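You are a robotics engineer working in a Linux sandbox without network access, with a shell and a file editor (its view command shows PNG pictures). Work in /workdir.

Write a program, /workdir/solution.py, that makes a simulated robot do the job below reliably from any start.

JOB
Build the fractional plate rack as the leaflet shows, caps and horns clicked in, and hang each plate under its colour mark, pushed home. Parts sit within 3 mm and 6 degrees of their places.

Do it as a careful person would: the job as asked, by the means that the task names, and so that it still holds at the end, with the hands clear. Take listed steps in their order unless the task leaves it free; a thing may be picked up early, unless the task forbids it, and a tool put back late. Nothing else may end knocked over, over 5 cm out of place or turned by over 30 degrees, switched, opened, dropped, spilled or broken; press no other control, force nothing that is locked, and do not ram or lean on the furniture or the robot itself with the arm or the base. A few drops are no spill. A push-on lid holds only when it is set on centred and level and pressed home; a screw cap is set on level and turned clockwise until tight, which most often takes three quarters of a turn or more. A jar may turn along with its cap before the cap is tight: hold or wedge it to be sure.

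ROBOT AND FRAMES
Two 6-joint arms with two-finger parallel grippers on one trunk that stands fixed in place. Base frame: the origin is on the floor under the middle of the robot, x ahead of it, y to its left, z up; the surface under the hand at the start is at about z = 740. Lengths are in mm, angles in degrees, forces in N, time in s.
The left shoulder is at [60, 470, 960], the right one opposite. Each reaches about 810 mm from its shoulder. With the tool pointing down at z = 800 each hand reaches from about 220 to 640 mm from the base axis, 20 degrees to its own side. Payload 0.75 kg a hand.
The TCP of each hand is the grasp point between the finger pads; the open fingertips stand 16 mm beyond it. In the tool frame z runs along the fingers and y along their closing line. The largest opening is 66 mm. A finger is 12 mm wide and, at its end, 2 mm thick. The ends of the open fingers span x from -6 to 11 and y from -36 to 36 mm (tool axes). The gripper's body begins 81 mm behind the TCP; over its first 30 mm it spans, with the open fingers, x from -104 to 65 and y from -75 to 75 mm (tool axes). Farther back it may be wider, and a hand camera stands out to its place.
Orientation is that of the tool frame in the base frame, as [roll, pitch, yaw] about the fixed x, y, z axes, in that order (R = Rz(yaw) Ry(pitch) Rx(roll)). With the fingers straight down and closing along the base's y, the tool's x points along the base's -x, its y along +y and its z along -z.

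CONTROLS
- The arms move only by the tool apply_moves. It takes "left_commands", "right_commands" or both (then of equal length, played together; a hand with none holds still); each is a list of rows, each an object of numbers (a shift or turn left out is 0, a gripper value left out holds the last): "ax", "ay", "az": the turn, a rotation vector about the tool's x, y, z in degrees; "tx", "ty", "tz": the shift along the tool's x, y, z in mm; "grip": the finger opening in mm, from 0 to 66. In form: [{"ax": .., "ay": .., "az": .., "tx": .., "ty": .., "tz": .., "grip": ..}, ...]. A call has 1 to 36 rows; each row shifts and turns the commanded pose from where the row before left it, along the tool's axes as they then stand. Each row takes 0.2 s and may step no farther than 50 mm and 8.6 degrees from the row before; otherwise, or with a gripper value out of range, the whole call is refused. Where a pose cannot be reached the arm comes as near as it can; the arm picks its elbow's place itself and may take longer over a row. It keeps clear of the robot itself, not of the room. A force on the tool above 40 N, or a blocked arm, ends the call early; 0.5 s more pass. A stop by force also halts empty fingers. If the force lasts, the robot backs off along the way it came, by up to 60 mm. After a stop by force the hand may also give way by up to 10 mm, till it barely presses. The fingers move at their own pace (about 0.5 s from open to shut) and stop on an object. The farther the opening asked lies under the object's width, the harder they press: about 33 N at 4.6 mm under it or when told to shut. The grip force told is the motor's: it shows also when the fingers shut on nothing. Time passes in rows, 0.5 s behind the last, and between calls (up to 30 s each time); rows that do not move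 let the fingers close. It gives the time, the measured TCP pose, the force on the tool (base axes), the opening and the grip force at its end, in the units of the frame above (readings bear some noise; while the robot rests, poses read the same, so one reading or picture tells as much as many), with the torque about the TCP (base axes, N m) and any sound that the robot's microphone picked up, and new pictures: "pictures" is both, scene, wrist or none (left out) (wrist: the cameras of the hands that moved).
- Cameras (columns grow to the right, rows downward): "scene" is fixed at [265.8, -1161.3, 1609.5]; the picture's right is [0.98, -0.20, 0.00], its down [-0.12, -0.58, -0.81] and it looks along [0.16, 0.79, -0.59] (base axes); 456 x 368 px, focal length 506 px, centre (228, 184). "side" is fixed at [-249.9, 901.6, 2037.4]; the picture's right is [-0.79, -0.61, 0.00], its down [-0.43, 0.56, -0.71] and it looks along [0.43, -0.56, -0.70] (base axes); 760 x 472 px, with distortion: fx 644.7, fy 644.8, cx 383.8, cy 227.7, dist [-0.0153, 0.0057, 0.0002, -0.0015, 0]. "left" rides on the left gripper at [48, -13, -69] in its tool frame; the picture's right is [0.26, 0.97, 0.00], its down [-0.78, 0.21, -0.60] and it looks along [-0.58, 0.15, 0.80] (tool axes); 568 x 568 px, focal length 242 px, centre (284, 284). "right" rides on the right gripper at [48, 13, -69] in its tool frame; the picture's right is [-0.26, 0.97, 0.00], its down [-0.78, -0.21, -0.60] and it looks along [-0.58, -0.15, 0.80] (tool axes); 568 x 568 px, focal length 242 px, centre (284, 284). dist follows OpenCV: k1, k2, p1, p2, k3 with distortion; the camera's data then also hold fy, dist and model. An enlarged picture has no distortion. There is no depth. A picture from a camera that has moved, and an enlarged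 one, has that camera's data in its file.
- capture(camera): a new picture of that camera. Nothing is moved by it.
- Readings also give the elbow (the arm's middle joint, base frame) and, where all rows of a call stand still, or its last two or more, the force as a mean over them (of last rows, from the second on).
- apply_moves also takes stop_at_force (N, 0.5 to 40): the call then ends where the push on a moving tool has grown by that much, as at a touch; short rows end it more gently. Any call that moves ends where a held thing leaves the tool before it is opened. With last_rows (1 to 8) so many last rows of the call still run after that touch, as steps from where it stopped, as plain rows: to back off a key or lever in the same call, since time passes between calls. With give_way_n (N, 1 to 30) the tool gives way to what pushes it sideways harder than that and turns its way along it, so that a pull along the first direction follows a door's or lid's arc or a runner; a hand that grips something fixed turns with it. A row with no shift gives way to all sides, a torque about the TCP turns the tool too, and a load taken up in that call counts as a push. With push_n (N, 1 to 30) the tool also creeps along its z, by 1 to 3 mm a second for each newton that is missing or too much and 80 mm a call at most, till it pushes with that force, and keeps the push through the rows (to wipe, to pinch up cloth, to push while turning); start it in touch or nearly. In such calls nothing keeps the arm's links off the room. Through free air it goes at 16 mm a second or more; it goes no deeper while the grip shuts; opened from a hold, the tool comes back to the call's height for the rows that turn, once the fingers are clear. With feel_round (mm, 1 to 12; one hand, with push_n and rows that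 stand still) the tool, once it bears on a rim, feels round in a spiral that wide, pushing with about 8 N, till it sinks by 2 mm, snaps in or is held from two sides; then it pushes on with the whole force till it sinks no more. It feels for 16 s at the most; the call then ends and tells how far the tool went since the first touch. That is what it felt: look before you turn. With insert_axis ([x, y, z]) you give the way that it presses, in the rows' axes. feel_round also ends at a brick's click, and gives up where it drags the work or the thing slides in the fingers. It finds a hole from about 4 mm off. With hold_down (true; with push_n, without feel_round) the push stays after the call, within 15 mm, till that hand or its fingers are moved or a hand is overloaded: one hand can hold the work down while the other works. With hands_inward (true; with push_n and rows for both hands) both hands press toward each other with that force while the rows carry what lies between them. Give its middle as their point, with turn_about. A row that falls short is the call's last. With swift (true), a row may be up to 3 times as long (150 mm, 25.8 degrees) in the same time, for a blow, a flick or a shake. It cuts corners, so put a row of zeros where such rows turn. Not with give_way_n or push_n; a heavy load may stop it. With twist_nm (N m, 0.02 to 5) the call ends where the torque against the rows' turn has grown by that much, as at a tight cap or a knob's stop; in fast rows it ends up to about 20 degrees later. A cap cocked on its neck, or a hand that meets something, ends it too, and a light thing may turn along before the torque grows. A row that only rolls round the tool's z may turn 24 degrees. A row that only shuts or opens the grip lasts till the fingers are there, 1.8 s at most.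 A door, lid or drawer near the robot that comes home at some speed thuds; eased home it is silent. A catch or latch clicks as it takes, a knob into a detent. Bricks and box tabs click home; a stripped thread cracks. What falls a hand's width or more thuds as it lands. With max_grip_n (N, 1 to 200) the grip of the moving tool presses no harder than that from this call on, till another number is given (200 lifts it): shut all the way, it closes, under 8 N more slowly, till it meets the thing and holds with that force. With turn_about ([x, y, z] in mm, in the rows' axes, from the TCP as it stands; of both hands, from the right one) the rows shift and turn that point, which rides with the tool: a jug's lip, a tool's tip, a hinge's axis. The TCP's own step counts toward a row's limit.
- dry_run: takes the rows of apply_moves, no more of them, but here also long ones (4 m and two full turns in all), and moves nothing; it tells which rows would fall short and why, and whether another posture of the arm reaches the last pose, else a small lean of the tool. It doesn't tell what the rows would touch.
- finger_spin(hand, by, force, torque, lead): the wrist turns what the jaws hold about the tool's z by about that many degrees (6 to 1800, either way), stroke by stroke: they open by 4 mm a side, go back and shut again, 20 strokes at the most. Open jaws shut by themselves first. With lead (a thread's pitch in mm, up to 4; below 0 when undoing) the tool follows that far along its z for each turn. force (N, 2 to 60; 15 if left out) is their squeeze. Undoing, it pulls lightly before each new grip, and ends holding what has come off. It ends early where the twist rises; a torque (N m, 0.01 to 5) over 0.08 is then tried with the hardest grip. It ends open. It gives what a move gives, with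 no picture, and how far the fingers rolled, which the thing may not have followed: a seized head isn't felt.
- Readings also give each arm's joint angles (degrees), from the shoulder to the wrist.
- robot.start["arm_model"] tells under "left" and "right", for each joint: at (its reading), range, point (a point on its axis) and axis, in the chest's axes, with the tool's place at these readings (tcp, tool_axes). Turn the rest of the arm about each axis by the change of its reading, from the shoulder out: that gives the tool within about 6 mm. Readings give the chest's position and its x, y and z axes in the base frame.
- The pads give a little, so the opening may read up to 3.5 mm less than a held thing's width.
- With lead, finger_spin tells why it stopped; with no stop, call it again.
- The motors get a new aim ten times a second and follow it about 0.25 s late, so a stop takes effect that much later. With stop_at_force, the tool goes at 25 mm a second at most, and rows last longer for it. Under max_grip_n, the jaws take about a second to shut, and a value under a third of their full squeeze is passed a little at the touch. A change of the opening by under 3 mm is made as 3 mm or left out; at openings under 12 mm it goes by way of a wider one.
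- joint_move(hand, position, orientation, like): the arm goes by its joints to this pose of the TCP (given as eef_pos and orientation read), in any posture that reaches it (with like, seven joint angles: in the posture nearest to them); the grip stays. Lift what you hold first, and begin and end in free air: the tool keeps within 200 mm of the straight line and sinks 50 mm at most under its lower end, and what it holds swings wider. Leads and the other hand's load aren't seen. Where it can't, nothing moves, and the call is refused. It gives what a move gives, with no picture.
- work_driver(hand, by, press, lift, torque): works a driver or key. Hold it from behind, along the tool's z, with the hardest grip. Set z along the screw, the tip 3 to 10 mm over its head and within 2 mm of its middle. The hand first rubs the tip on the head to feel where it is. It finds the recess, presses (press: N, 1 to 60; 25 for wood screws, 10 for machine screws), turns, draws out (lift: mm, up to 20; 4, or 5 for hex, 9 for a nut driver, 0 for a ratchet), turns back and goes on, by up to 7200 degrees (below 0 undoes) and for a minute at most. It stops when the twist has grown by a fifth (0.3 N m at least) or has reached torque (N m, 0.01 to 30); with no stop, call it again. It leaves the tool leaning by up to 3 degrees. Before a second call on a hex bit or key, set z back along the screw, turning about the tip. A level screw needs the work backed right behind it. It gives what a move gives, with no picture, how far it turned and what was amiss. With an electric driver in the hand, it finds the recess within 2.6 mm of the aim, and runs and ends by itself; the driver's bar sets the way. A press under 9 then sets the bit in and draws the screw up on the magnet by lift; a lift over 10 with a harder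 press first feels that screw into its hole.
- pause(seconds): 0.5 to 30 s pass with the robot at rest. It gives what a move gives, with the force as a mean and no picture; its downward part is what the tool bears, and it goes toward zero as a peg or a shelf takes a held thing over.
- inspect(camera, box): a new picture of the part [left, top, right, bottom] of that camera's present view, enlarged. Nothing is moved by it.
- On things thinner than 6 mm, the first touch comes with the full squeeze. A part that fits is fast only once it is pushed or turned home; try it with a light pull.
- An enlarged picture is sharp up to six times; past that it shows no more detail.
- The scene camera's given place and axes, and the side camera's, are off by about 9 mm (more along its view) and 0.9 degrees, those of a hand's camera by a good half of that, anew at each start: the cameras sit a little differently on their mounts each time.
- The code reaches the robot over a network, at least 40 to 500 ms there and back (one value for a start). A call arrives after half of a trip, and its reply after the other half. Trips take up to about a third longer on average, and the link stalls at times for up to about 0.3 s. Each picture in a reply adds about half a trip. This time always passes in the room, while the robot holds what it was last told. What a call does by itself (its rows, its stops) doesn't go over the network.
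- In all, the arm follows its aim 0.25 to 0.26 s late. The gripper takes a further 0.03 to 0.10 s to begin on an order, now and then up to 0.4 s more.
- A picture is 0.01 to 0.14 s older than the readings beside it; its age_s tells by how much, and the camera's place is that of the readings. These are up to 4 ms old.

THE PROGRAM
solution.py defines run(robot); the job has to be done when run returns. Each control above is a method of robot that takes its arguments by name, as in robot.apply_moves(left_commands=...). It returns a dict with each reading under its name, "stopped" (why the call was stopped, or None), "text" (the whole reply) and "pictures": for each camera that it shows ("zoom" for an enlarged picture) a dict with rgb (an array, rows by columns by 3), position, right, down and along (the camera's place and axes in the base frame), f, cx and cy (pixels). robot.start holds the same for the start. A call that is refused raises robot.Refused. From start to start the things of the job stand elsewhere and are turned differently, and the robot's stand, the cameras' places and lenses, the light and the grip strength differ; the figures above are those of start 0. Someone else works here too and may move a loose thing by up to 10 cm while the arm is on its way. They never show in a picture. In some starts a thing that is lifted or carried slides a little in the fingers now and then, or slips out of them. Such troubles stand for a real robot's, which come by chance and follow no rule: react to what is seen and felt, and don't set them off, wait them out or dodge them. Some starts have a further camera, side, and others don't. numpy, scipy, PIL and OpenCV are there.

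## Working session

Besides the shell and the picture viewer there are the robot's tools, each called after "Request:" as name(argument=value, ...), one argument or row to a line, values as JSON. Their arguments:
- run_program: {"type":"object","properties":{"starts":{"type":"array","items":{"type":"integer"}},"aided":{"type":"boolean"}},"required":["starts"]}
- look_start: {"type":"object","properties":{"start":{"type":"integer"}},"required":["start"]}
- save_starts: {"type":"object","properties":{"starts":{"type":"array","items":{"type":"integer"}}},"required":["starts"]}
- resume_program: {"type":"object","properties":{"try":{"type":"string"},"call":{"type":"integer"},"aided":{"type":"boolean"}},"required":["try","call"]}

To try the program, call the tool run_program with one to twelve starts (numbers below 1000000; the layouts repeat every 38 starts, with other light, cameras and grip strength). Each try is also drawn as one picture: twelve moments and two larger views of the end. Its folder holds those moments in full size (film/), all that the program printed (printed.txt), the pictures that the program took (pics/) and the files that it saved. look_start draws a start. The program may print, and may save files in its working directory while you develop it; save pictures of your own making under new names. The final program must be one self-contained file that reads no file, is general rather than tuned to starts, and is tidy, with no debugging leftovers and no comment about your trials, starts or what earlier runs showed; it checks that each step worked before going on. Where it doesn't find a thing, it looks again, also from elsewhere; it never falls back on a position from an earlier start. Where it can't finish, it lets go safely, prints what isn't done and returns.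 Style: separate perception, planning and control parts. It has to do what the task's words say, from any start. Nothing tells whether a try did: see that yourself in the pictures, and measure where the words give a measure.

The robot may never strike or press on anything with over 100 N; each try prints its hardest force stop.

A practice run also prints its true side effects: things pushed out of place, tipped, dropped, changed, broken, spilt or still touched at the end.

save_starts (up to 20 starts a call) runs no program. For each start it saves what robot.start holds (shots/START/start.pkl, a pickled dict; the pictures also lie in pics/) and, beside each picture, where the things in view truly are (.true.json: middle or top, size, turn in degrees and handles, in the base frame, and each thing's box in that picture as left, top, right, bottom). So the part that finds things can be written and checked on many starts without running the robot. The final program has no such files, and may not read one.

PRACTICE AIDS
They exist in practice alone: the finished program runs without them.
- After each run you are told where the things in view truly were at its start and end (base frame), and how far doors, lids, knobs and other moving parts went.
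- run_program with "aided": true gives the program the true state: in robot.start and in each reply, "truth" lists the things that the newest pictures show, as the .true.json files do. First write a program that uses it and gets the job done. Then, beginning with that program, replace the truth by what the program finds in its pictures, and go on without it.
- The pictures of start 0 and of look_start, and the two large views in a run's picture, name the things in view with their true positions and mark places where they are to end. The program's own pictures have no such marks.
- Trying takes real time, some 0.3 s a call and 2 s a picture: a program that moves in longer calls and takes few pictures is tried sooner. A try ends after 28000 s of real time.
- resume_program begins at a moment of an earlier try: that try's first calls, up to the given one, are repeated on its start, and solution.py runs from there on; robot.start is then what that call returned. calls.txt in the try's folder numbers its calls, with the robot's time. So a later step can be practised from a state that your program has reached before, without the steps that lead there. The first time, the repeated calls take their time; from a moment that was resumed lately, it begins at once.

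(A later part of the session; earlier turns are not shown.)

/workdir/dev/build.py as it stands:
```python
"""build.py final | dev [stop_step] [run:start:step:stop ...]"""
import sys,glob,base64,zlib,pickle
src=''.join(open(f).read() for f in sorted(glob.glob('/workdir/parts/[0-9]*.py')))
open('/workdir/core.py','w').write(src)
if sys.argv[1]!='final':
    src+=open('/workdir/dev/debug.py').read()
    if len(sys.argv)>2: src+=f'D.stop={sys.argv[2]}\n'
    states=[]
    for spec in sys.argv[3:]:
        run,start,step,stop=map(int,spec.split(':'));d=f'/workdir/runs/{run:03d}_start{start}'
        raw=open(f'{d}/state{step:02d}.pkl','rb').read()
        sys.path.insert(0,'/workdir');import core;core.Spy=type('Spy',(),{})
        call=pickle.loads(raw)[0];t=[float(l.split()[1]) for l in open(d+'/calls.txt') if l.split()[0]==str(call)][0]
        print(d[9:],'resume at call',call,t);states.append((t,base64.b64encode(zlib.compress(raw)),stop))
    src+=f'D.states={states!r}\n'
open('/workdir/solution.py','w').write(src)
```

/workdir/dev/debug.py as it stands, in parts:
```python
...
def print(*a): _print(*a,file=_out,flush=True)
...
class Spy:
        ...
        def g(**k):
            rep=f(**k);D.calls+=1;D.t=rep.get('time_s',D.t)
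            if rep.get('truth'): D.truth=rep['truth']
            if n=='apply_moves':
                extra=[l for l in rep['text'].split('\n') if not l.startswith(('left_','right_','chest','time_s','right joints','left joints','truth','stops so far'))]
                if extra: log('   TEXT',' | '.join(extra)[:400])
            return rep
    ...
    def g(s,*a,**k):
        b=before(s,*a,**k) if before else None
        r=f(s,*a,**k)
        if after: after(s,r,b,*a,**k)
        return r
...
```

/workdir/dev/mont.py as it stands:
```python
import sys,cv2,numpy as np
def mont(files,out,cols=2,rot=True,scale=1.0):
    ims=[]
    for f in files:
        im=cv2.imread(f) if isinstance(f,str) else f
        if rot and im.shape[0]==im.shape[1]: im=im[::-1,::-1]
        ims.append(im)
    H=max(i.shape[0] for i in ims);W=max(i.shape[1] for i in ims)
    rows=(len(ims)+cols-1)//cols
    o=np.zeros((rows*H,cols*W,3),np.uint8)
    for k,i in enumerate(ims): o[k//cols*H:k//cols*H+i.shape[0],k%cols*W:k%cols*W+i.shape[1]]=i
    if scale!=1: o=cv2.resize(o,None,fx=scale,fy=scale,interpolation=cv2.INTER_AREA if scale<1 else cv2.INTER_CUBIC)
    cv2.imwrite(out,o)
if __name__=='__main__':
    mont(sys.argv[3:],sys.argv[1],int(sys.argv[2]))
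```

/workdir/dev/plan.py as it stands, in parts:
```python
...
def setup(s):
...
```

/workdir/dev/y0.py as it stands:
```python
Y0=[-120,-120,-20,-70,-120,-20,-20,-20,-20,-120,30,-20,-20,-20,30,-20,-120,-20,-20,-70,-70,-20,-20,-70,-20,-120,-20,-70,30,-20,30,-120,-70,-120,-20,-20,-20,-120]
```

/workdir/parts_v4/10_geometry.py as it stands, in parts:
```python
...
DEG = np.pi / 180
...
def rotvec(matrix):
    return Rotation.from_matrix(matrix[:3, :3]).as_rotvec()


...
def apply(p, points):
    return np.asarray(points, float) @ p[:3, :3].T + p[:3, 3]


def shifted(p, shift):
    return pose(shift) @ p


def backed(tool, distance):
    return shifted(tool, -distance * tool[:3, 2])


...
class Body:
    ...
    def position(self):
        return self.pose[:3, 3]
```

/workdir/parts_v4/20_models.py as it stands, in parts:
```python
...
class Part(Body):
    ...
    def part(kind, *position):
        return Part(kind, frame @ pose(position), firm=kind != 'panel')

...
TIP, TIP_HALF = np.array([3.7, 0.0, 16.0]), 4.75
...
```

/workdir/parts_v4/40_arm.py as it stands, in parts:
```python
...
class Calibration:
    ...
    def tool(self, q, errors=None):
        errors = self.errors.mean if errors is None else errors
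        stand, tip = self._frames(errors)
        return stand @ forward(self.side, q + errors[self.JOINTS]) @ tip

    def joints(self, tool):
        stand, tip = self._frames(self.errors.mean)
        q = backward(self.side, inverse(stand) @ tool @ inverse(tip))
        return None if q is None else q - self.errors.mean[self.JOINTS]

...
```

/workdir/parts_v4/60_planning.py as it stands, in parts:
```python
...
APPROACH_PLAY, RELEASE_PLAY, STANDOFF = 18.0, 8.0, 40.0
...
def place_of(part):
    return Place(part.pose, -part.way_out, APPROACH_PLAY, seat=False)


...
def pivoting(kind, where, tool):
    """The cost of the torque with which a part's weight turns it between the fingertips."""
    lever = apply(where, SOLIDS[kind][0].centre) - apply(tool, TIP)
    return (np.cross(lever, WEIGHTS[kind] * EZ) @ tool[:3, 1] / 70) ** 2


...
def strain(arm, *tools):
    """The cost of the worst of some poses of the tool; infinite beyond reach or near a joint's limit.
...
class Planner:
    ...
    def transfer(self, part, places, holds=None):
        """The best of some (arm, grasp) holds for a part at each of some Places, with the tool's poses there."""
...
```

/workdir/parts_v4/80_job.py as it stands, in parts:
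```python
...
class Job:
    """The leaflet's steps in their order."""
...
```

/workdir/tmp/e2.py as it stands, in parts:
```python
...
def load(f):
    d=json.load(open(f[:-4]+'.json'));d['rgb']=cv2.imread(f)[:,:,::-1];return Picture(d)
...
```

```bash
cd /workdir && dev/lg 32 149 205 10 | head -70; dev/lg 32 345 370 10 | head -40; ls runs/032_start10/*.jpg | sed -n 20,45p | tr '\n' ' '
```

```text
149 guesses 35@-32.1,68 32@-32.8,68 -14@-41.8,67
149 meas horn q0.85/100 d[0.1 -0.6 -0.6 -0. -0.3 0.2] at [-32.1 -112.6 67.7] r[9.5 -0.2 0.2] 
149 === STEP 4 the horn under the orange mark
149 grasp horn 0.0 right w47.4 q[6 51 65 12 64 6] z[0. 0.2 -1.]
150 r move 354 err [-1.6 0.2 -6.3 0.2 0.8 -0.] F[-10.3 -0.2 0.9] g65.4
152 r move 31 err [0.5 2. 0.7 0.1 0.1 0.3] F[1.1 -0.6 3.] g65.4
154 r move 34 err [-0.3 0.1 -0.4 0.1 0. 0.2] F[1.1 -0.3 3.6] g65.4
155 r grip 0 -> 46.6 29.6N
156 r move 55 err [-1.6 -0.3 -4.6 -0.1 0.6 -0.3] F[1.5 -0.6 -6.2] g46.6
157 r move 413 err [-2.7 -1.5 -2.4 -0.9 -0.1 0.2] F[-6.8 -5.8 1.2] g46.6
158 grasp horn 3.0 left w47.4 q[-53 21 87 -30 33 38] z[0.2 -0.7 -0.7]
159 l move 199 err [-1.7 2. -1.9 0.3 -0.2 -0.2] F[-0.4 -0.1 2.] g65.9
161 l move 39 err [-0.9 -0. -1.6 0.4 0.2 -0.2] F[-4.3 8.1 -1.8] g65.9
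163 l move 32 err [1.4 0.7 -1.5 0.3 -0. -0.] F[-5.9 7.9 -1.1] g65.9
164 l move 3 err [0.6 -0.5 0.7 -0.1 -0. 0.2] F[-5.4 8.6 -1.4] g65.9
165 l grip 0 -> 46.4 29.8N
166 r grip 55.4 -> 55.5 0.1N
167 r move 71 err [1.6 0.6 -0.7 0.1 0.3 -0.] F[8.1 5.9 -4.7] g55.5
167 carry 2.2 left w47.4 q[-60 39 108 94 52 52] z[0.9 0.1 -0.5]
168 r move 346 err [-3.7 -0.6 -2.8 0.4 0.3 -0.] F[4. 1.1 0.9] g55.5
169 TEXT heard: thud | stopped in row 7 (left hand): the held thing left the tool; the commanded pose is now the measured one
170 l move 29 err [0.3 0.5 -1.3 -0.1 0.1 -0.1] F[5.7 -8.5 -1.8] g0.0
the horn under the orange mark: the horn has slipped from the fingers
172 rack q0.72 sure 1.0 d[0.2 -0.2 0. 0. 0. -0.2] at [0. 0. 0.] [0. 0. 0.] 
176 search for horn []
178 guesses -30@-108.8,24 -42@-114.0,24 -52@-110.9,24 2@-107.6,24 6@-107.8,24 -65@-108.0,24 -44@-109.7,24 -44@-109.7,24 -47@-96.5,24
178 meas horn q0.58/308 d[-1.5 -2.2 0.7 0.2 0. -0.] at [-109.8 -4.7 26.9] r[0.3 -90. -0.1] 
178 search horn True
178 grasp horn 0.1 right w47.4 q[62 44 80 -28 34 58] z[0.4 0.3 -0.9]
179 l move 410 err [-1.9 -1.2 -2.7 -1.2 -0. -0.2] F[5.7 -1.9 2.1] g0.0
180 r move 488 err [1.1 -4.7 -8.4 -1.3 -0.1 -0.] F[-3.3 -8.4 3.1] g65.4
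182 r move 9 err [0.6 1. -1.5 -0.4 -0.1 0.3] F[2.1 1.6 -3.3] g65.4
the horn under the orange mark: the horn is no longer where it was
184 rack q0.75 sure 0.5 d[-0.1 0.1 0. 0. 0. 0.] at [0. 0. 0.] [0. 0. 0.] 
188 grasp horn 0.1 right w47.4 q[62 44 79 -28 35 58] z[0.4 0.3 -0.9]
189 r move 6 err [0.1 -0.2 -1.3 -0.2 -0.2 0.3] F[0.1 -0.7 -5.6] g65.4
191 r move 39 err [1.3 -0.6 -1.3 -0.1 0. -0.4] F[-5.4 -9.4 3.1] g65.4
193 r move 33 err [-1. -0.8 -1.5 -0.1 -0. -0.2] F[-6.2 -9. 2.7] g65.4
194 r move 3 err [1.2 -0.1 -0.6 -0.2 0.1 -0.] F[-6.1 -10.8 2.6] g65.4
195 r grip 0 -> 46.7 29.9N
196 r move 56 err [-0.2 -0.2 -3.4 -0.4 0.3 0.1] F[-0.7 -0.1 -6.4] g46.7
197 r move 125 err [0.2 -3. -3. -0.8 -0. 0.5] F[8.5 7.1 -4.3] g46.7
198 grasp horn 3.2 left w47.4 q[-43 27 94 -79 46 -82] z[-0.1 -0.9 -0.5]
199 l move 398 err [0.2 -0.2 -1.7 0.5 0.1 0.1] F[-5.8 5.2 1.1] g65.6
201 l move 40 err [0.7 -0.1 -1.5 0.3 0. -0.2] F[-5.9 6.1 1.5] g65.6
203 l move 28 err [0.5 0.4 -0.8 0.1 -0.1 0.2] F[-4.9 6.4 1.2] g65.6
204 l grip 0 -> 46.7 30.0N
205 r grip 55.4 -> 55.7 0.1N
347 l move 32 err [0.3 0.8 0.7 0.1 -0.1 0.] F[-0.2 -1. 1.7] g46.4
350 l move 7 err [1.4 1.1 -0.7 -0.1 0.2 0.2] F[-1.1 6.9 1.2] g46.4
351 TEXT left hand out of reach, approached as far as the arm can: row 3 (row 3: the arm would meet the robot's body; short by 13.0 mm and 1.0 degrees)
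351 l move 6 err [1.7 0.3 5.3 -0.3 0.1 0.3] F[0.2 0.3 0.] g46.4
352 TEXT left hand out of reach, approached as far as the arm can: row 3 (row 3: the arm would meet the robot's body; short by 12.0 mm and 0.0 degrees)
353 TEXT left hand out of reach, approached as far as the arm can: row 2 (row 2: the arm would meet the robot's body; short by 3.0 mm and 0.0 degrees)
353 carry 10.2 left w47.4 q[-74 60 61 43 84 68] z[0.5 0.5 -0.7]
354 r move 316 err [-3.5 -0.5 -0.9 1. 0.3 -0.2] F[-0.1 0.8 -4.8] g65.8
356 carry 13.1 left w47.4 q[-74 60 61 43 84 68] z[0.5 0.5 -0.7]
357 l move 13 err [-1.1 1.5 -1.5 -0.2 -0. 0.] F[-4.2 13. 1.6] g46.4
359 l move 33 err [-0.3 0.6 -1.2 -0.1 -0.1 0.1] F[-3.5 12.2 2.1] g46.4
361 TEXT left hand out of reach, approached as far as the arm can: row 3 (row 3: the arm would meet the robot's body; short by 5.0 mm and 0.0 degrees)
361 l move 1 err [1. -1. 7.3 -0.4 -0.4 -0.2] F[-0.4 3.6 1.3] g46.4
362 l move 1 err [0.7 -0.8 6.9 -0.4 -0.3 -0.2] F[-2. 8.5 1.4] g46.4
363 l move 6 err [-0.3 1.4 1.9 0.5 0.1 -0.3] F[-1.7 11.7 2.2] g46.4
364 l move 2 err [-0.3 -0.2 1.7 -0.1 0.1 -0.1] F[-3.4 9.8 2.6] g46.4
365 l touch 20 err [-0.8 0.9 0.3 -0. 0.2 -0.] F[-3.3 10.3 2.4] g46.4
366 l grip 55.4 -> 55.4 0.0N
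367 TEXT left hand out of reach, approached as far as the arm can: row 1 (row 1: the arm would meet the robot's body; short by 18.0 mm and 1.0 degrees)
Not done: the horn under the orange mark, the horn under the teal mark, the bumper under the orange mark, the bumper under the teal mark, the bumper under the white mark, orange plate 1, orange plate 2, orange plate 3, orange plat
370 cpu 81
```

```bash
cd /workdir && for d in runs/02[5-9]* runs/03[12]*; do [ -f $d/log.txt ] && awk -v d=$d '/=== STEP/{s=$0} /held thing left/{sub(/.*STEP/,"",s); t=$0; sub(/ +TEXT/,"",t); print d, s, "|", substr(t,1,90), "|", prev} /grasp |carry |grip 0/{prev=substr($0,1,60)} END{print d, "last:", s}' $d/log.txt; done | cut -c1-230; cat runs/032_start10/printed.txt | tail -20
```

```text
runs/025_start10 last: [140 227s] === STEP 4 the horn under the orange mark
runs/025_start101  15 teal plate 3 | [494 821s] stopped in row 5 (left hand): the held thing left the tool; the commanded pose  | [493 819s]   l grip 0 -> 5.7 33.1N
runs/025_start101  15 teal plate 3 | core.Trouble: the left arm stopped in row 5 (left hand): the held thing left the tool; the | [493 819s]   l grip 0 -> 5.7 33.1N
runs/025_start101 last:  15 teal plate 3
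runs/025_start102 last: [86 122s] === STEP 2 the right cap
runs/025_start103 last: [37 54s] === STEP 1 the left cap
runs/025_start104 last: [38 56s] === STEP 1 the left cap
runs/025_start105 last: [121 176s] === STEP 4 the horn under the orange mark
runs/025_start2 last: [143 263s] === STEP 4 the horn under the orange mark
runs/025_start3 last: [36 58s] === STEP 1 the left cap
runs/027_start10  0 the panel | [35 45s] stopped in row 4 (left hand): the held thing left the tool; the commanded pose is | [34 42s]   l grip 0 -> 12.5 30.0N
runs/027_start10 last: [165 251s] === STEP 4 the horn under the orange mark
runs/027_start101 last: [717 1136s] === STEP 18 white plate 2
runs/027_start102 last: [178 253s] === STEP 4 the horn under the orange mark
runs/027_start103 last: [200 336s] === STEP 5 the horn under the teal mark
runs/027_start105 last: [677 1045s] === STEP 18 white plate 2
runs/027_start2 last: [157 278s] === STEP 4 the horn under the orange mark
runs/028_start101 last: 
runs/029_start101 last: 
runs/031_start10 last: [490 838s] === STEP 12 orange plate 4
runs/031_start101  10 orange plate 2 | [380 600s] stopped in row 6 (left hand): the held thing left the tool; the commanded pose  | [379 598s]   l grip 0 -> 3.5 32.7N
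runs/031_start101 last: [708 1155s] === STEP 1 the left cap
runs/031_start102 last: [662 1048s] === STEP 18 white plate 2
runs/031_start103 last: [691 1236s] === STEP 18 white plate 2
runs/031_start18 last: [646 1007s] === STEP 18 white plate 2
runs/031_start2 last: [435 828s] === STEP 12 orange plate 4
runs/031_start20 last: [786 1238s] === STEP 16 teal plate 4
runs/031_start34 last: [107 206s] === STEP 2 the right cap
runs/031_start6 last: [112 176s] === STEP 2 the right cap
runs/031_start9 last: [26 4s] === STEP 0 the panel
runs/032_start10  4 the horn under the orange mark | [169 287s] heard: thud | stopped in row 7 (left hand): the held thing left the tool; the c | [167 280s]  carry 2.2 left w47.4 q[-60  39 108  94  52  52] 
runs/032_start10 last:  4 the horn under the orange mark
runs/032_start101  11 orange plate 3 | [361 609s] stopped in row 5 (left hand): the held thing left the tool; the commanded pose  | [360 607s]   l grip 0 -> 3.5 33.0N
runs/032_start101 last: [672 1132s] === STEP 18 white plate 2
runs/032_start14 last: [457 930s] === STEP 10 orange plate 2
runs/032_start2 last: [669 1292s] === STEP 18 white plate 2
runs/032_start23 last: [705 1146s] === STEP 18 white plate 2
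runs/032_start34  4 the horn under the orange mark | [180 328s] stopped in row 5 (right hand): the held thing left the tool; the commanded pose | [179 325s]   r grip 0 -> 46.6 28.0N
runs/032_start34  17 white plate 1 | [645 1194s] stopped in row 7 (left hand): the held thing left the tool; the commanded pose | [644 1191s]   l grip 0 -> 9.6 27.9N
runs/032_start34 last: [729 1341s] === STEP 18 white plate 2
runs/032_start6 last: [669 1229s] === STEP 18 white plate 2
runs/032_start9 last: [22 4s] === STEP 0 the panel
```

```bash
cd /workdir && ./py dev/build.py dev 19 >/dev/null && cat > tmp/r1.py <<'EOF'
from plan import *
for s in (10,14,9,1,33,0,2):
    w=setup(s);pl=w.planner;job=Job(w);st=job.steps[0];part=w.scene.panel
    print(s,part.position.round(),(rotvec(part.pose)/DEG).round(),'leaflet',w.scene.bystanders[0].position.round(),(rotvec(w.scene.bystanders[0].pose)/DEG).round())
    t=pl.transfer(part,[place_of(part),st.place])
    if not t.arm: print('none');continue
    a=t.arm;g=t.grasp
    print('  ',round(t.cost,1),a.side,'gcost',round(g.cost,1),'tip',apply(g.tool,TIP),'z',g.tool[:3,2])
    for T,pl_ in zip(t.tools,[place_of(part),st.place]):
        print('    ',[(round(strain(a,X),1),(a.calibration.joints(X)/DEG).round().astype(int).tolist()) for X in (T,shifted(T,-pl_.way_in),backed(T,g.depth+STANDOFF))],'piv',round(pivoting('panel',pl_.pose,T),1))
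EOF
./py tmp/r1.py
```

```text
10 [599.  26. 740.] [-0.  0. -0.] leaflet [683. -62. 740.] [-0.  0. -7.]
   9.6 left gcost 0.4 tip [ 0. 30. 80.] z [ 0.09 -0.64 -0.76]
     [(np.float64(2.3), [-28, 64, 37, -38, 60, 74]), (np.float64(2.8), [-28, 61, 33, -36, 65, 70]), (np.float64(0.9), [-24, 51, 50, -39, 61, 78])] piv 1.1
     [(np.float64(0.5), [-34, 39, 81, -48, 41, 87]), (np.float64(0.3), [-34, 30, 74, -37, 53, 71]), (np.float64(0.5), [-30, 29, 88, -46, 46, 87])] piv 1.1
14 [596.  30. 746.] [-0. -1. -0.] leaflet [645. 104. 740.] [-0.  0.  6.]
   9.7 left gcost 1.6 tip [ 0. 15. 80.] z [ 0.17 -0.49 -0.85]
     [(np.float64(2.3), [-33, 62, 35, -22, 59, 62]), (np.float64(3.3), [-33, 61, 29, -20, 65, 59]), (np.float64(0.7), [-31, 49, 50, -23, 58, 65])] piv 0.3
     [(np.float64(0.1), [-39, 40, 76, -26, 39, 65]), (np.float64(0.1), [-39, 32, 67, -19, 55, 55]), (np.float64(0.1), [-37, 29, 83, -25, 43, 65])] piv 0.3
9 [ 641. -118.  740.] [-0.  0.  3.] leaflet [ 706. -122.  741.] [ 0. -0.  3.]
   11.8 right gcost 1.6 tip [  0. -30.  80.] z [ 0.17  0.49 -0.85]
     [(np.float64(2.6), [22, 63, 34, 27, 65, -76]), (np.float64(3.5), [22, 61, 28, 26, 72, -73]), (np.float64(1.3), [19, 52, 45, 28, 67, -79])] piv 1.1
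     [(np.float64(0.3), [29, 30, 95, 36, 36, -84]), (np.float64(0.2), [29, 20, 86, 26, 52, -71]), (np.float64(0.3), [26, 20, 99, 33, 43, -82])] piv 1.1
1 [ 643. -133.  740.] [-0. -0.  2.] leaflet [717.  -7. 741.] [-0.  0. -2.]
   9.7 right gcost 1.6 tip [  0. -15.  80.] z [ 0.17  0.49 -0.85]
     [(np.float64(2.3), [22, 62, 36, 27, 64, -76]), (np.float64(3.1), [22, 60, 31, 25, 70, -72]), (np.float64(1.1), [19, 51, 46, 27, 65, -78])] piv 0.3
     [(np.float64(0.3), [31, 31, 93, 35, 36, -82]), (np.float64(0.2), [31, 22, 84, 25, 52, -69]), (np.float64(0.3), [27, 21, 97, 32, 43, -80])] piv 0.3
33 [ 646. -119.  740.] [ 0. -1. -6.] leaflet [ 708. -127.  740.] [-0.  0. -1.]
   6.2 right gcost 0.4 tip [  0. -30.  80.] z [ 0.09  0.5  -0.86]
     [(np.float64(2.2), [22, 62, 37, 26, 63, -69]), (np.float64(2.9), [22, 60, 32, 25, 70, -66]), (np.float64(1.0), [19, 50, 47, 27, 65, -71])] piv 1.1
     [(np.float64(0.3), [28, 32, 90, 35, 44, -84]), (np.float64(0.2), [28, 23, 81, 28, 59, -72]), (np.float64(0.3), [24, 23, 93, 33, 51, -83])] piv 1.1
0 [ 597. -120.  746.] [-0. -1. -0.] leaflet [ 711. -107.  741.] [-0. -0.  2.]
   2.0 right gcost 0.4 tip [ 0.  0. 80.] z [ 0.09  0.5  -0.86]
     [(np.float64(0.8), [26, 54, 49, 28, 60, -74]), (np.float64(1.1), [26, 52, 46, 26, 66, -71]), (np.float64(0.4), [23, 45, 55, 28, 64, -75])] piv 0.0
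     [(np.float64(0.3), [31, 35, 86, 34, 44, -79]), (np.float64(0.2), [31, 26, 77, 26, 59, -68]), (np.float64(0.3), [27, 26, 89, 31, 50, -78])] piv 0.0
2 [595. -19. 746.] [-0. -0.  0.] leaflet [ 677. -156.  740.] [ 0.  0. 10.]
   10.1 right gcost 0.4 tip [  0. -30.  80.] z [ 0.09  0.64 -0.76]
     [(np.float64(2.1), [29, 62, 38, 37, 59, -73]), (np.float64(2.6), [29, 60, 34, 35, 64, -69]), (np.float64(0.8), [25, 50, 51, 39, 60, -78])] piv 1.1
     [(np.float64(0.5), [35, 40, 80, 47, 41, -85]), (np.float64(0.2), [35, 32, 72, 37, 53, -70]), (np.float64(0.4), [31, 30, 87, 45, 45, -85])] piv 1.1
```

```bash
cd /workdir && ls shots/4/pics shots/9/pics && ./py dev/mont.py tmp/a.png 2 shots/4/pics/*left.png shots/4/pics/*right.png shots/9/pics/*left.png shots/9/pics/*right.png
```

```text
shots/4/pics:
000_left.json
000_left.png
000_left.true.json
000_right.json
000_right.png
000_right.true.json
000_scene.json
000_scene.png
000_scene.true.json
000_side.json
000_side.png
000_side.true.json

shots/9/pics:
000_left.json
000_left.png
000_left.true.json
000_right.json
000_right.png
000_right.true.json
000_scene.json
000_scene.png
000_scene.true.json
000_side.json
000_side.png
000_side.true.json
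```

View /workdir/tmp/a.png

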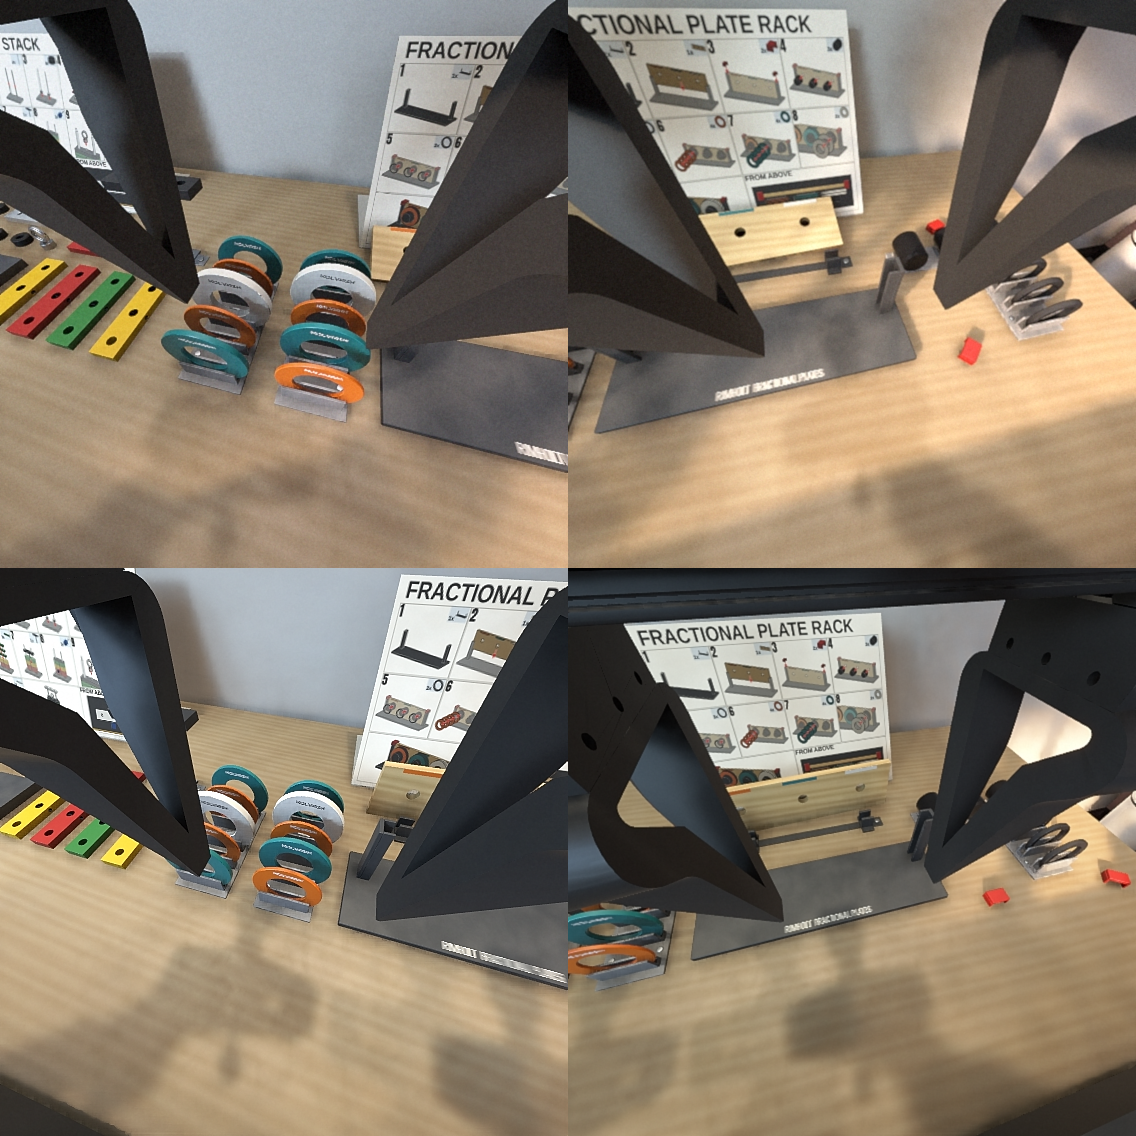

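```bash
cd /workdir && for d in runs/03[12]*; do grep -E "grasp panel|meas panel|carry|grip 0" $d/log.txt | awk '/grasp panel/{p=1} p&&n<7{print; n++}' | sed -E 's/ +/ /g; s/ sd\[[^]]*\]//' | cut -c1-170 | grep -E "grasp|grip|carry|meas" | sed -n '1p;4p;6p'; done; grep -h panel shots/4/pics/000_right.true.json | head -3; python3 -c "
import json;print([t for t in json.load(open('/workdir/shots/4/pics/000_right.true.json')) if 'panel' in t['name'] or 'leaf' in t['name']])"
```

```text
[26 6s] grasp panel 8.0 left w12 q[-30 64 36 -36 59 73] z[ 0.1 -0.6 -0.8] q[-36 41 79 -46 40 85] z[ 0.1 -0.6 -0.8]
[54 71s] meas panel q0.88/736 d[ 0.9 -0.7 -3.5 -0.2 -0.3 -0.2] at [ 0.9 -0.7 13.5] r[-0.2 -0.3 -0.2] err [-0.3 0.5 1.5] yaw -90.0 tilt 90 
[61 84s] carry 0.0 right w30.2 q[ 62 49 71 1 61 -24] z[ 0. -0. -1.]
[28 4s] grasp panel 2.3 right w12 q[ 26 56 47 26 62 -75] z[ 0.1 0.5 -0.9] q[ 31 36 84 32 46 -81] z[ 0.1 0.5 -0.9]
[51 62s] meas panel q0.86/636 d[ 0.1 0.5 -4. 0.2 -0.1 0.2] at [ 0.1 0.5 13. ] r[ 0.2 -0.2 0.2] err [-0.1 -0.7 1. ] yaw -90.0 tilt 90 
[58 77s] carry 3.7 right w30.2 q[ 41 57 45 36 57 113] z[ 0. 0.6 -0.8]
[26 4s] grasp panel 10.2 right w12 q[ 29 64 36 37 60 -75] z[ 0.1 0.6 -0.8] q[ 35 41 79 47 41 -87] z[ 0.1 0.6 -0.8]
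[54 63s] meas panel q0.89/699 d[ 0.4 0.9 -3.7 0. -0.2 0.1] at [ 0.4 0.9 13.3] r[ 0. -0.2 0.1] err [ 0.2 -0.1 1.3] yaw -90.0 tilt 90 
[62 76s] carry 0.0 right w30.2 q[ 61 45 80 7 47 -36] z[ 0. 0.2 -1. ]
[32 5s] grasp panel 1.4 right w12 q[ 32 52 56 27 53 -68] z[ 0.1 0.5 -0.9] q[ 36 40 77 30 44 -72] z[ 0.1 0.5 -0.9]
[59 80s] meas panel q0.90/776 d[-0.8 0.7 -6.3 -0. -0.6 -0.1] at [-0.8 0.7 15.7] r[-0. -0.6 -0.1] err [-0.3 -0.2 3.7] yaw -90.0 tilt 90 
[76 108s] l grip 0 -> 29.6 25.7N
[26 4s] grasp panel 4.6 right w12 q[ 34 62 36 24 64 -65] z[ 0. 0.5 -0.9] q[ 40 44 69 25 45 -65] z[ 0.1 0.5 -0.9]
[55 63s] meas panel q0.87/605 d[ 0.2 0.9 0.3 0. 0. -0. ] at [ 0.2 0.9 12.3] r[ 0. 0. -0.] err [ 0.2 -0.2 0.3] yaw -90.0 tilt 90 
[62 73s] carry 0.0 right w30.2 q[ 64 50 69 -2 60 -28] z[ 0. 0. -1.]
[26 5s] grasp panel 10.7 right w12 q[ 30 64 34 32 60 -71] z[ 0.1 0.6 -0.8] q[ 36 42 78 42 41 -83] z[ 0.1 0.6 -0.8]
[52 78s] meas panel q0.78/809 d[-0.6 0.6 -3.7 0.2 -0.1 0. ] at [-0.6 0.6 13.3] r[ 0.2 -0.1 0. ] err [-0.7 -0.6 1.3] yaw -90.0 tilt 90 
[59 94s] carry 0.0 right w30.2 q[ 65 50 69 -4 62 -25] z[ 0. 0. -1.]
[26 6s] grasp panel 5.0 right w12 q[ 29 62 34 24 67 -71] z[ 0.1 0.5 -0.9] q[ 35 39 78 29 46 -77] z[ 0.1 0.5 -0.9]
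[51 60s] meas panel q0.84/640 d[-0. 0.3 -0.4 0.1 0.2 -0.1] at [-0. 0.3 11.6] r[ 0.1 0.2 -0.1] err [ 0.1 0.2 -0.4] yaw -90.0 tilt 90 
[58 71s] carry 0.3 left w30.2 q[-38 44 58 -9 70 50] z[-0. -0.2 -1. ]
[26 5s] grasp panel 5.0 right w12 q[ 49 44 86 -77 18 21] z[ 0.7 0.3 -0.7] q[ 41 49 58 13 59 -54] z[ 0.1 0.3 -0.9]
[50 76s] meas panel q0.83/761 d[-1. 0.4 -6.1 -0.1 -0.4 -0.1] at [-1. 0.4 15.9] r[-0.1 -0.4 -0.1] err [-0.3 0.4 3.9] yaw -90.0 tilt 90 
[68 134s] r grip 0 -> 29.6 28.2N
[26 6s] grasp panel 10.6 right w12 q[ 30 63 38 34 58 -74] z[ 0.1 0.6 -0.8] q[ 36 41 79 45 40 -86] z[ 0.1 0.6 -0.8]
[54 66s] meas panel q0.79/693 d[-0.3 0.9 0.7 -0. -0. -0.1] at [-0.3 0.9 12.7] r[-0. -0. -0.1] err [-0.3 -0.1 0.7] yaw -90.0 tilt 90 
[61 104s] carry 0.0 right w30.2 q[ 64 52 66 -2 63 -28] z[-0. 0. -1.]
[22 6s] grasp panel 8.1 left w12 q[-30 64 36 -36 59 73] z[ 0.1 -0.6 -0.8] q[-36 41 79 -46 40 85] z[ 0.1 -0.6 -0.8]
[50 72s] meas panel q0.82/763 d[ 0.7 -0.7 0.6 -0.1 -0.2 -0.1] at [ 0.7 -0.7 12.6] r[-0.1 -0.2 -0.1] err [0.5 0.4 0.6] yaw -90.0 tilt 90 
[57 85s] carry 0.0 right w30.2 q[ 62 49 71 1 61 -23] z[-0. -0. -1.]
[22 4s] grasp panel 2.3 right w12 q[ 26 56 47 26 62 -76] z[ 0.1 0.5 -0.9] q[ 31 36 84 32 46 -81] z[ 0.1 0.5 -0.9]
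[45 61s] meas panel q0.83/660 d[ 0.3 0.5 -4.4 0.2 -0.1 0.2] at [ 0.3 0.5 12.6] r[ 0.2 -0.1 0.2] err [-0.8 -0.7 0.6] yaw -90.0 tilt 90 
[53 78s] carry 3.4 right w30.2 q[ 41 57 45 35 57 113] z[-0. 0.6 -0.8]
[22 6s] grasp panel 8.8 left w12 q[ -31 64 34 -22 62 -116] z[ 0.1 -0.5 -0.9] q[ -37 41 78 -27 41 -111] z[ 0.1 -0.5 -0.9]
[49 86s] meas panel q0.80/657 d[-0.4 0.2 0.3 0.1 -0.2 0.1] at [-0.4 0.2 12.3] r[ 0.1 -0.2 0.1] err [-0.5 1.2 0.3] yaw -90.0 tilt 90 
[57 133s] carry 1.6 right w21 q[ 73 47 81 -37 50 103] z[ 0.5 -0. -0.9]
[22 6s] grasp panel 11.0 right w12 q[ 30 65 33 32 61 -71] z[ 0.1 0.6 -0.8] q[ 36 42 78 42 41 -83] z[ 0.1 0.6 -0.8]
[49 79s] meas panel q0.72/823 d[-0.4 0.4 0.5 0.2 0. 0.1] at [-0.4 0.4 12.5] r[0.2 0. 0.1] err [-0.3 -0.7 0.5] yaw -90.0 tilt 90 
[56 95s] carry 0.0 right w30.2 q[ 65 51 69 -4 62 -26] z[-0. -0. -1.]
[22 4s] grasp panel 3.6 right w12 q[ 29 59 41 26 60 -70] z[ 0.1 0.5 -0.9] q[ 35 38 81 31 42 -75] z[ 0.1 0.5 -0.9]
[49 62s] meas panel q0.88/547 d[ 0.5 0.5 -0.4 0.1 -0. 0.1] at [ 0.5 0.5 11.6] r[ 0.1 -0. 0.1] err [-0.5 -0.6 -0.4] yaw -90.0 tilt 90 
[56 73s] carry 0.0 right w30.2 q[ 63 50 69 0 59 -28] z[ 0. -0. -1.]
[22 5s] grasp panel 5.0 right w12 q[ 49 44 86 -77 18 21] z[ 0.7 0.3 -0.7] q[ 41 49 58 13 59 -54] z[ 0.1 0.3 -0.9]
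[50 79s] meas panel q0.80/791 d[-0.1 0.4 0.4 0. 0.1 -0.2] at [-0.1 0.4 12.4] r[ 0. 0.1 -0.2] err [-0. 0.4 0.4] yaw -90.0 tilt 90 
[58 95s] carry 0.0 right w30.2 q[ 61 45 80 6 48 -34] z[ 0. 0.2 -1. ]
[22 6s] grasp panel 10.7 right w12 q[ 30 63 38 34 58 -74] z[ 0.1 0.6 -0.8] q[ 36 41 79 45 40 -86] z[ 0.1 0.6 -0.8]
[48 64s] meas panel q0.77/710 d[-0.1 0.9 0.6 0. -0.1 -0.1] at [-0.1 0.9 12.6] r[ 0. -0.1 -0.1] err [-0.2 -0.1 0.6] yaw -90.0 tilt 90 
[58 108s] carry 0.0 right w30.2 q[ 64 51 67 -3 62 -28] z[ 0. 0. -1.]
{"time_s": 0.0, "things": [{"name": "plywood back panel", "centre": [669.0, -83.0, 763.0], "size": [340.0, 100.0, 12.0], "yaw": -87.0, "tilt": 20, "foot_top_z": [740.0, 786.0], "box": [293, 300, 437, 371]}, {"name": "rubber bumper", "centre": [415.0, -512.0, 779.0], "size": [70.0, 70.0, 8.0], "yaw": -90.0, "tilt": 90, "foot_top_z": [742.0, 816.0], "box": [53, 242, 111, 269]}, {"name": "orange eighth-kilo plate", "centre": [415.0, 143.0, 788.0], "size": [88.0, 88.0, 4.0], "yaw": -90.0, "tilt": 90, "foot_top_z": [742.0, 834.0]}, {"name": "orange eighth-kilo plate", "centre": [487.0, 143.0, 788.0], "size": [88.0, 88.0, 4.0], "yaw": -90.0, "tilt": 90, "foot_top_z": [742.0, 834.0], "box": [561, 200, 568, 211]}, {"name": "orange eighth-kilo plate", "centre": [451.0, 263.0, 788.0], "size": [88.0, 88.0, 4.0], "yaw": -90.0, "tilt": 90, "foot_top_z": [742.0, 834.0]}, {"name": "orange eighth-kilo plate", "centre": [523.0, 263.0, 788.0], "size": [88.0, 88.0, 4.0], "yaw": -90.0, "tilt": 90, "foot_top_z": [742.0, 834.0]}, {"name": "rubber bumper", "centre": [451.0, -512.0, 779.0], "size": [70.0, 70.0, 8.0], "yaw": -90.0, "tilt": 90, "foot_top_z": [742.0, 816.0], "box": [72, 264, 125, 291]}, {"name": "teal quarter-kilo plate", "centre": [451.0, 142.0, 792.0], "size": [96.0, 96.0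, 6.0], "yaw": -90.0, "tilt": 90, "foot_top_z": [741.0, 843.0]}, {"name": "teal quarter-kilo plate", "centre": [559.0, 142.0, 792.0], "size": [96.0, 96.0, 6.0], "yaw": -90.0, "tilt": 90, "foot_top_z": [741.0, 843.0]}, {"name": "teal quarter-kilo plate", "centre": [415.0, 262.0, 792.0], "size": [96.0, 96.0, 6.0], "yaw": -90.0, "tilt": 90, "foot_top_z": [741.0, 843.0]}, {"name": "teal quarter-kilo plate", "centre": [559.0, 262.0, 792.0], "size": [96.0, 96.0, 6.0], "yaw": -90.0, "tilt": 90, "foot_top_z": [741.0, 843.0]}, {"name": "rubber bumper", "centre": [487.0, -512.0, 779.0], "size": [70.0, 70.0, 8.0], "yaw": -90.0, "tilt": 90, "foot_top_z": [742.0, 816.0], "box": [89, 283, 138, 310]}, {"name": "white half-kilo plate", "centre": [523.0, 142.0, 796.0], "size": [104.0, 104.0, 10.0], "yaw": -90.0, "tilt": 90, "foot_top_z": [741.0, 851.0]}, {"name": "white half-kilo plate", "centre": [487.0, 262.0, 796.0], "size": [104.0, 104.0, 10.0], "yaw": -90.0, "tilt": 90, "foot_top_z": [741.0, 851.0]}, {"name": "channel cap", "centre": [644.0, -446.0, 747.0], "size": [21.0, 30.0, 15.0], "yaw": -161.0, "tilt": 0, "foot_top_z": [740.0, 755.0], "box": [191, 333, 211, 349]}, {"name": "channel cap", "centre": [399.0, -387.0, 747.0], "size": [21.0, 30.0, 15.0], "yaw": -137.0, "tilt": 0, "foot_top_z": [740.0, 755.0], "box": [154, 202, 179, 231]}]}Traceback (most recent call last):
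  File "<string>", line 2, in <module>
    import json;print([t for t in json.load(open('/workdir/shots/4/pics/000_right.true.json')) if 'panel' in t['name'] or 'leaf' in t['name']])
                                                                                                             ~^^^^^^^^
TypeError: string indices must be integers, not 'str'
```

```bash
cd /workdir && grep -n "way_out\|LIFTS\|pinched\|slide(" parts/*.py dev/*.py | cut -c1-200
```

```text
parts/20_models.py:62:LIFTS = {'panel': 45.0, 'cap': 45.0, 'horn': 60.0, 'bumper': 80.0, 'orange': 112.0, 'teal': 112.0, 'white': 112.0}
parts/20_models.py:70:    `built`: it is in its seat on the rack.  `way_out`: the straight move that frees it.
parts/20_models.py:75:        self.firm, self.built, self.way_out = firm, False, LIFTS[kind] * EZ
parts/60_planning.py:17:    return Place(part.pose, -part.way_out, APPROACH_PLAY, seat=False)
parts/60_planning.py:115:def slide(kind, grasp, hold):
parts/60_planning.py:120:def pinched(kind, grasp, hold):
parts/60_planning.py:122:    slid = slide(kind, grasp, hold)
parts/60_planning.py:352:                yield Place(where, -LIFTS[part.kind] * EZ, seat=False)
parts/70_handling.py:54:                part.way_out = LIFTS[part.kind] * EZ
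parts/70_handling.py:112:        plan.arm.line(shifted(plan.arm.tool, part.way_out))
parts/70_handling.py:117:        part.pose, tip = arm.tool @ pinched(part.kind, arm.grasp, arm.hold), apply(arm.tool, TIP)
parts/70_handling.py:168:        part.pose, part.way_out = most_alike(part.kind, place.pose, part.pose), -place.way_in
parts/70_handling.py:179:        for place in (Place(origin, -arm.held.way_out, seat=False), *self.planner.stops(arm.held)):
```

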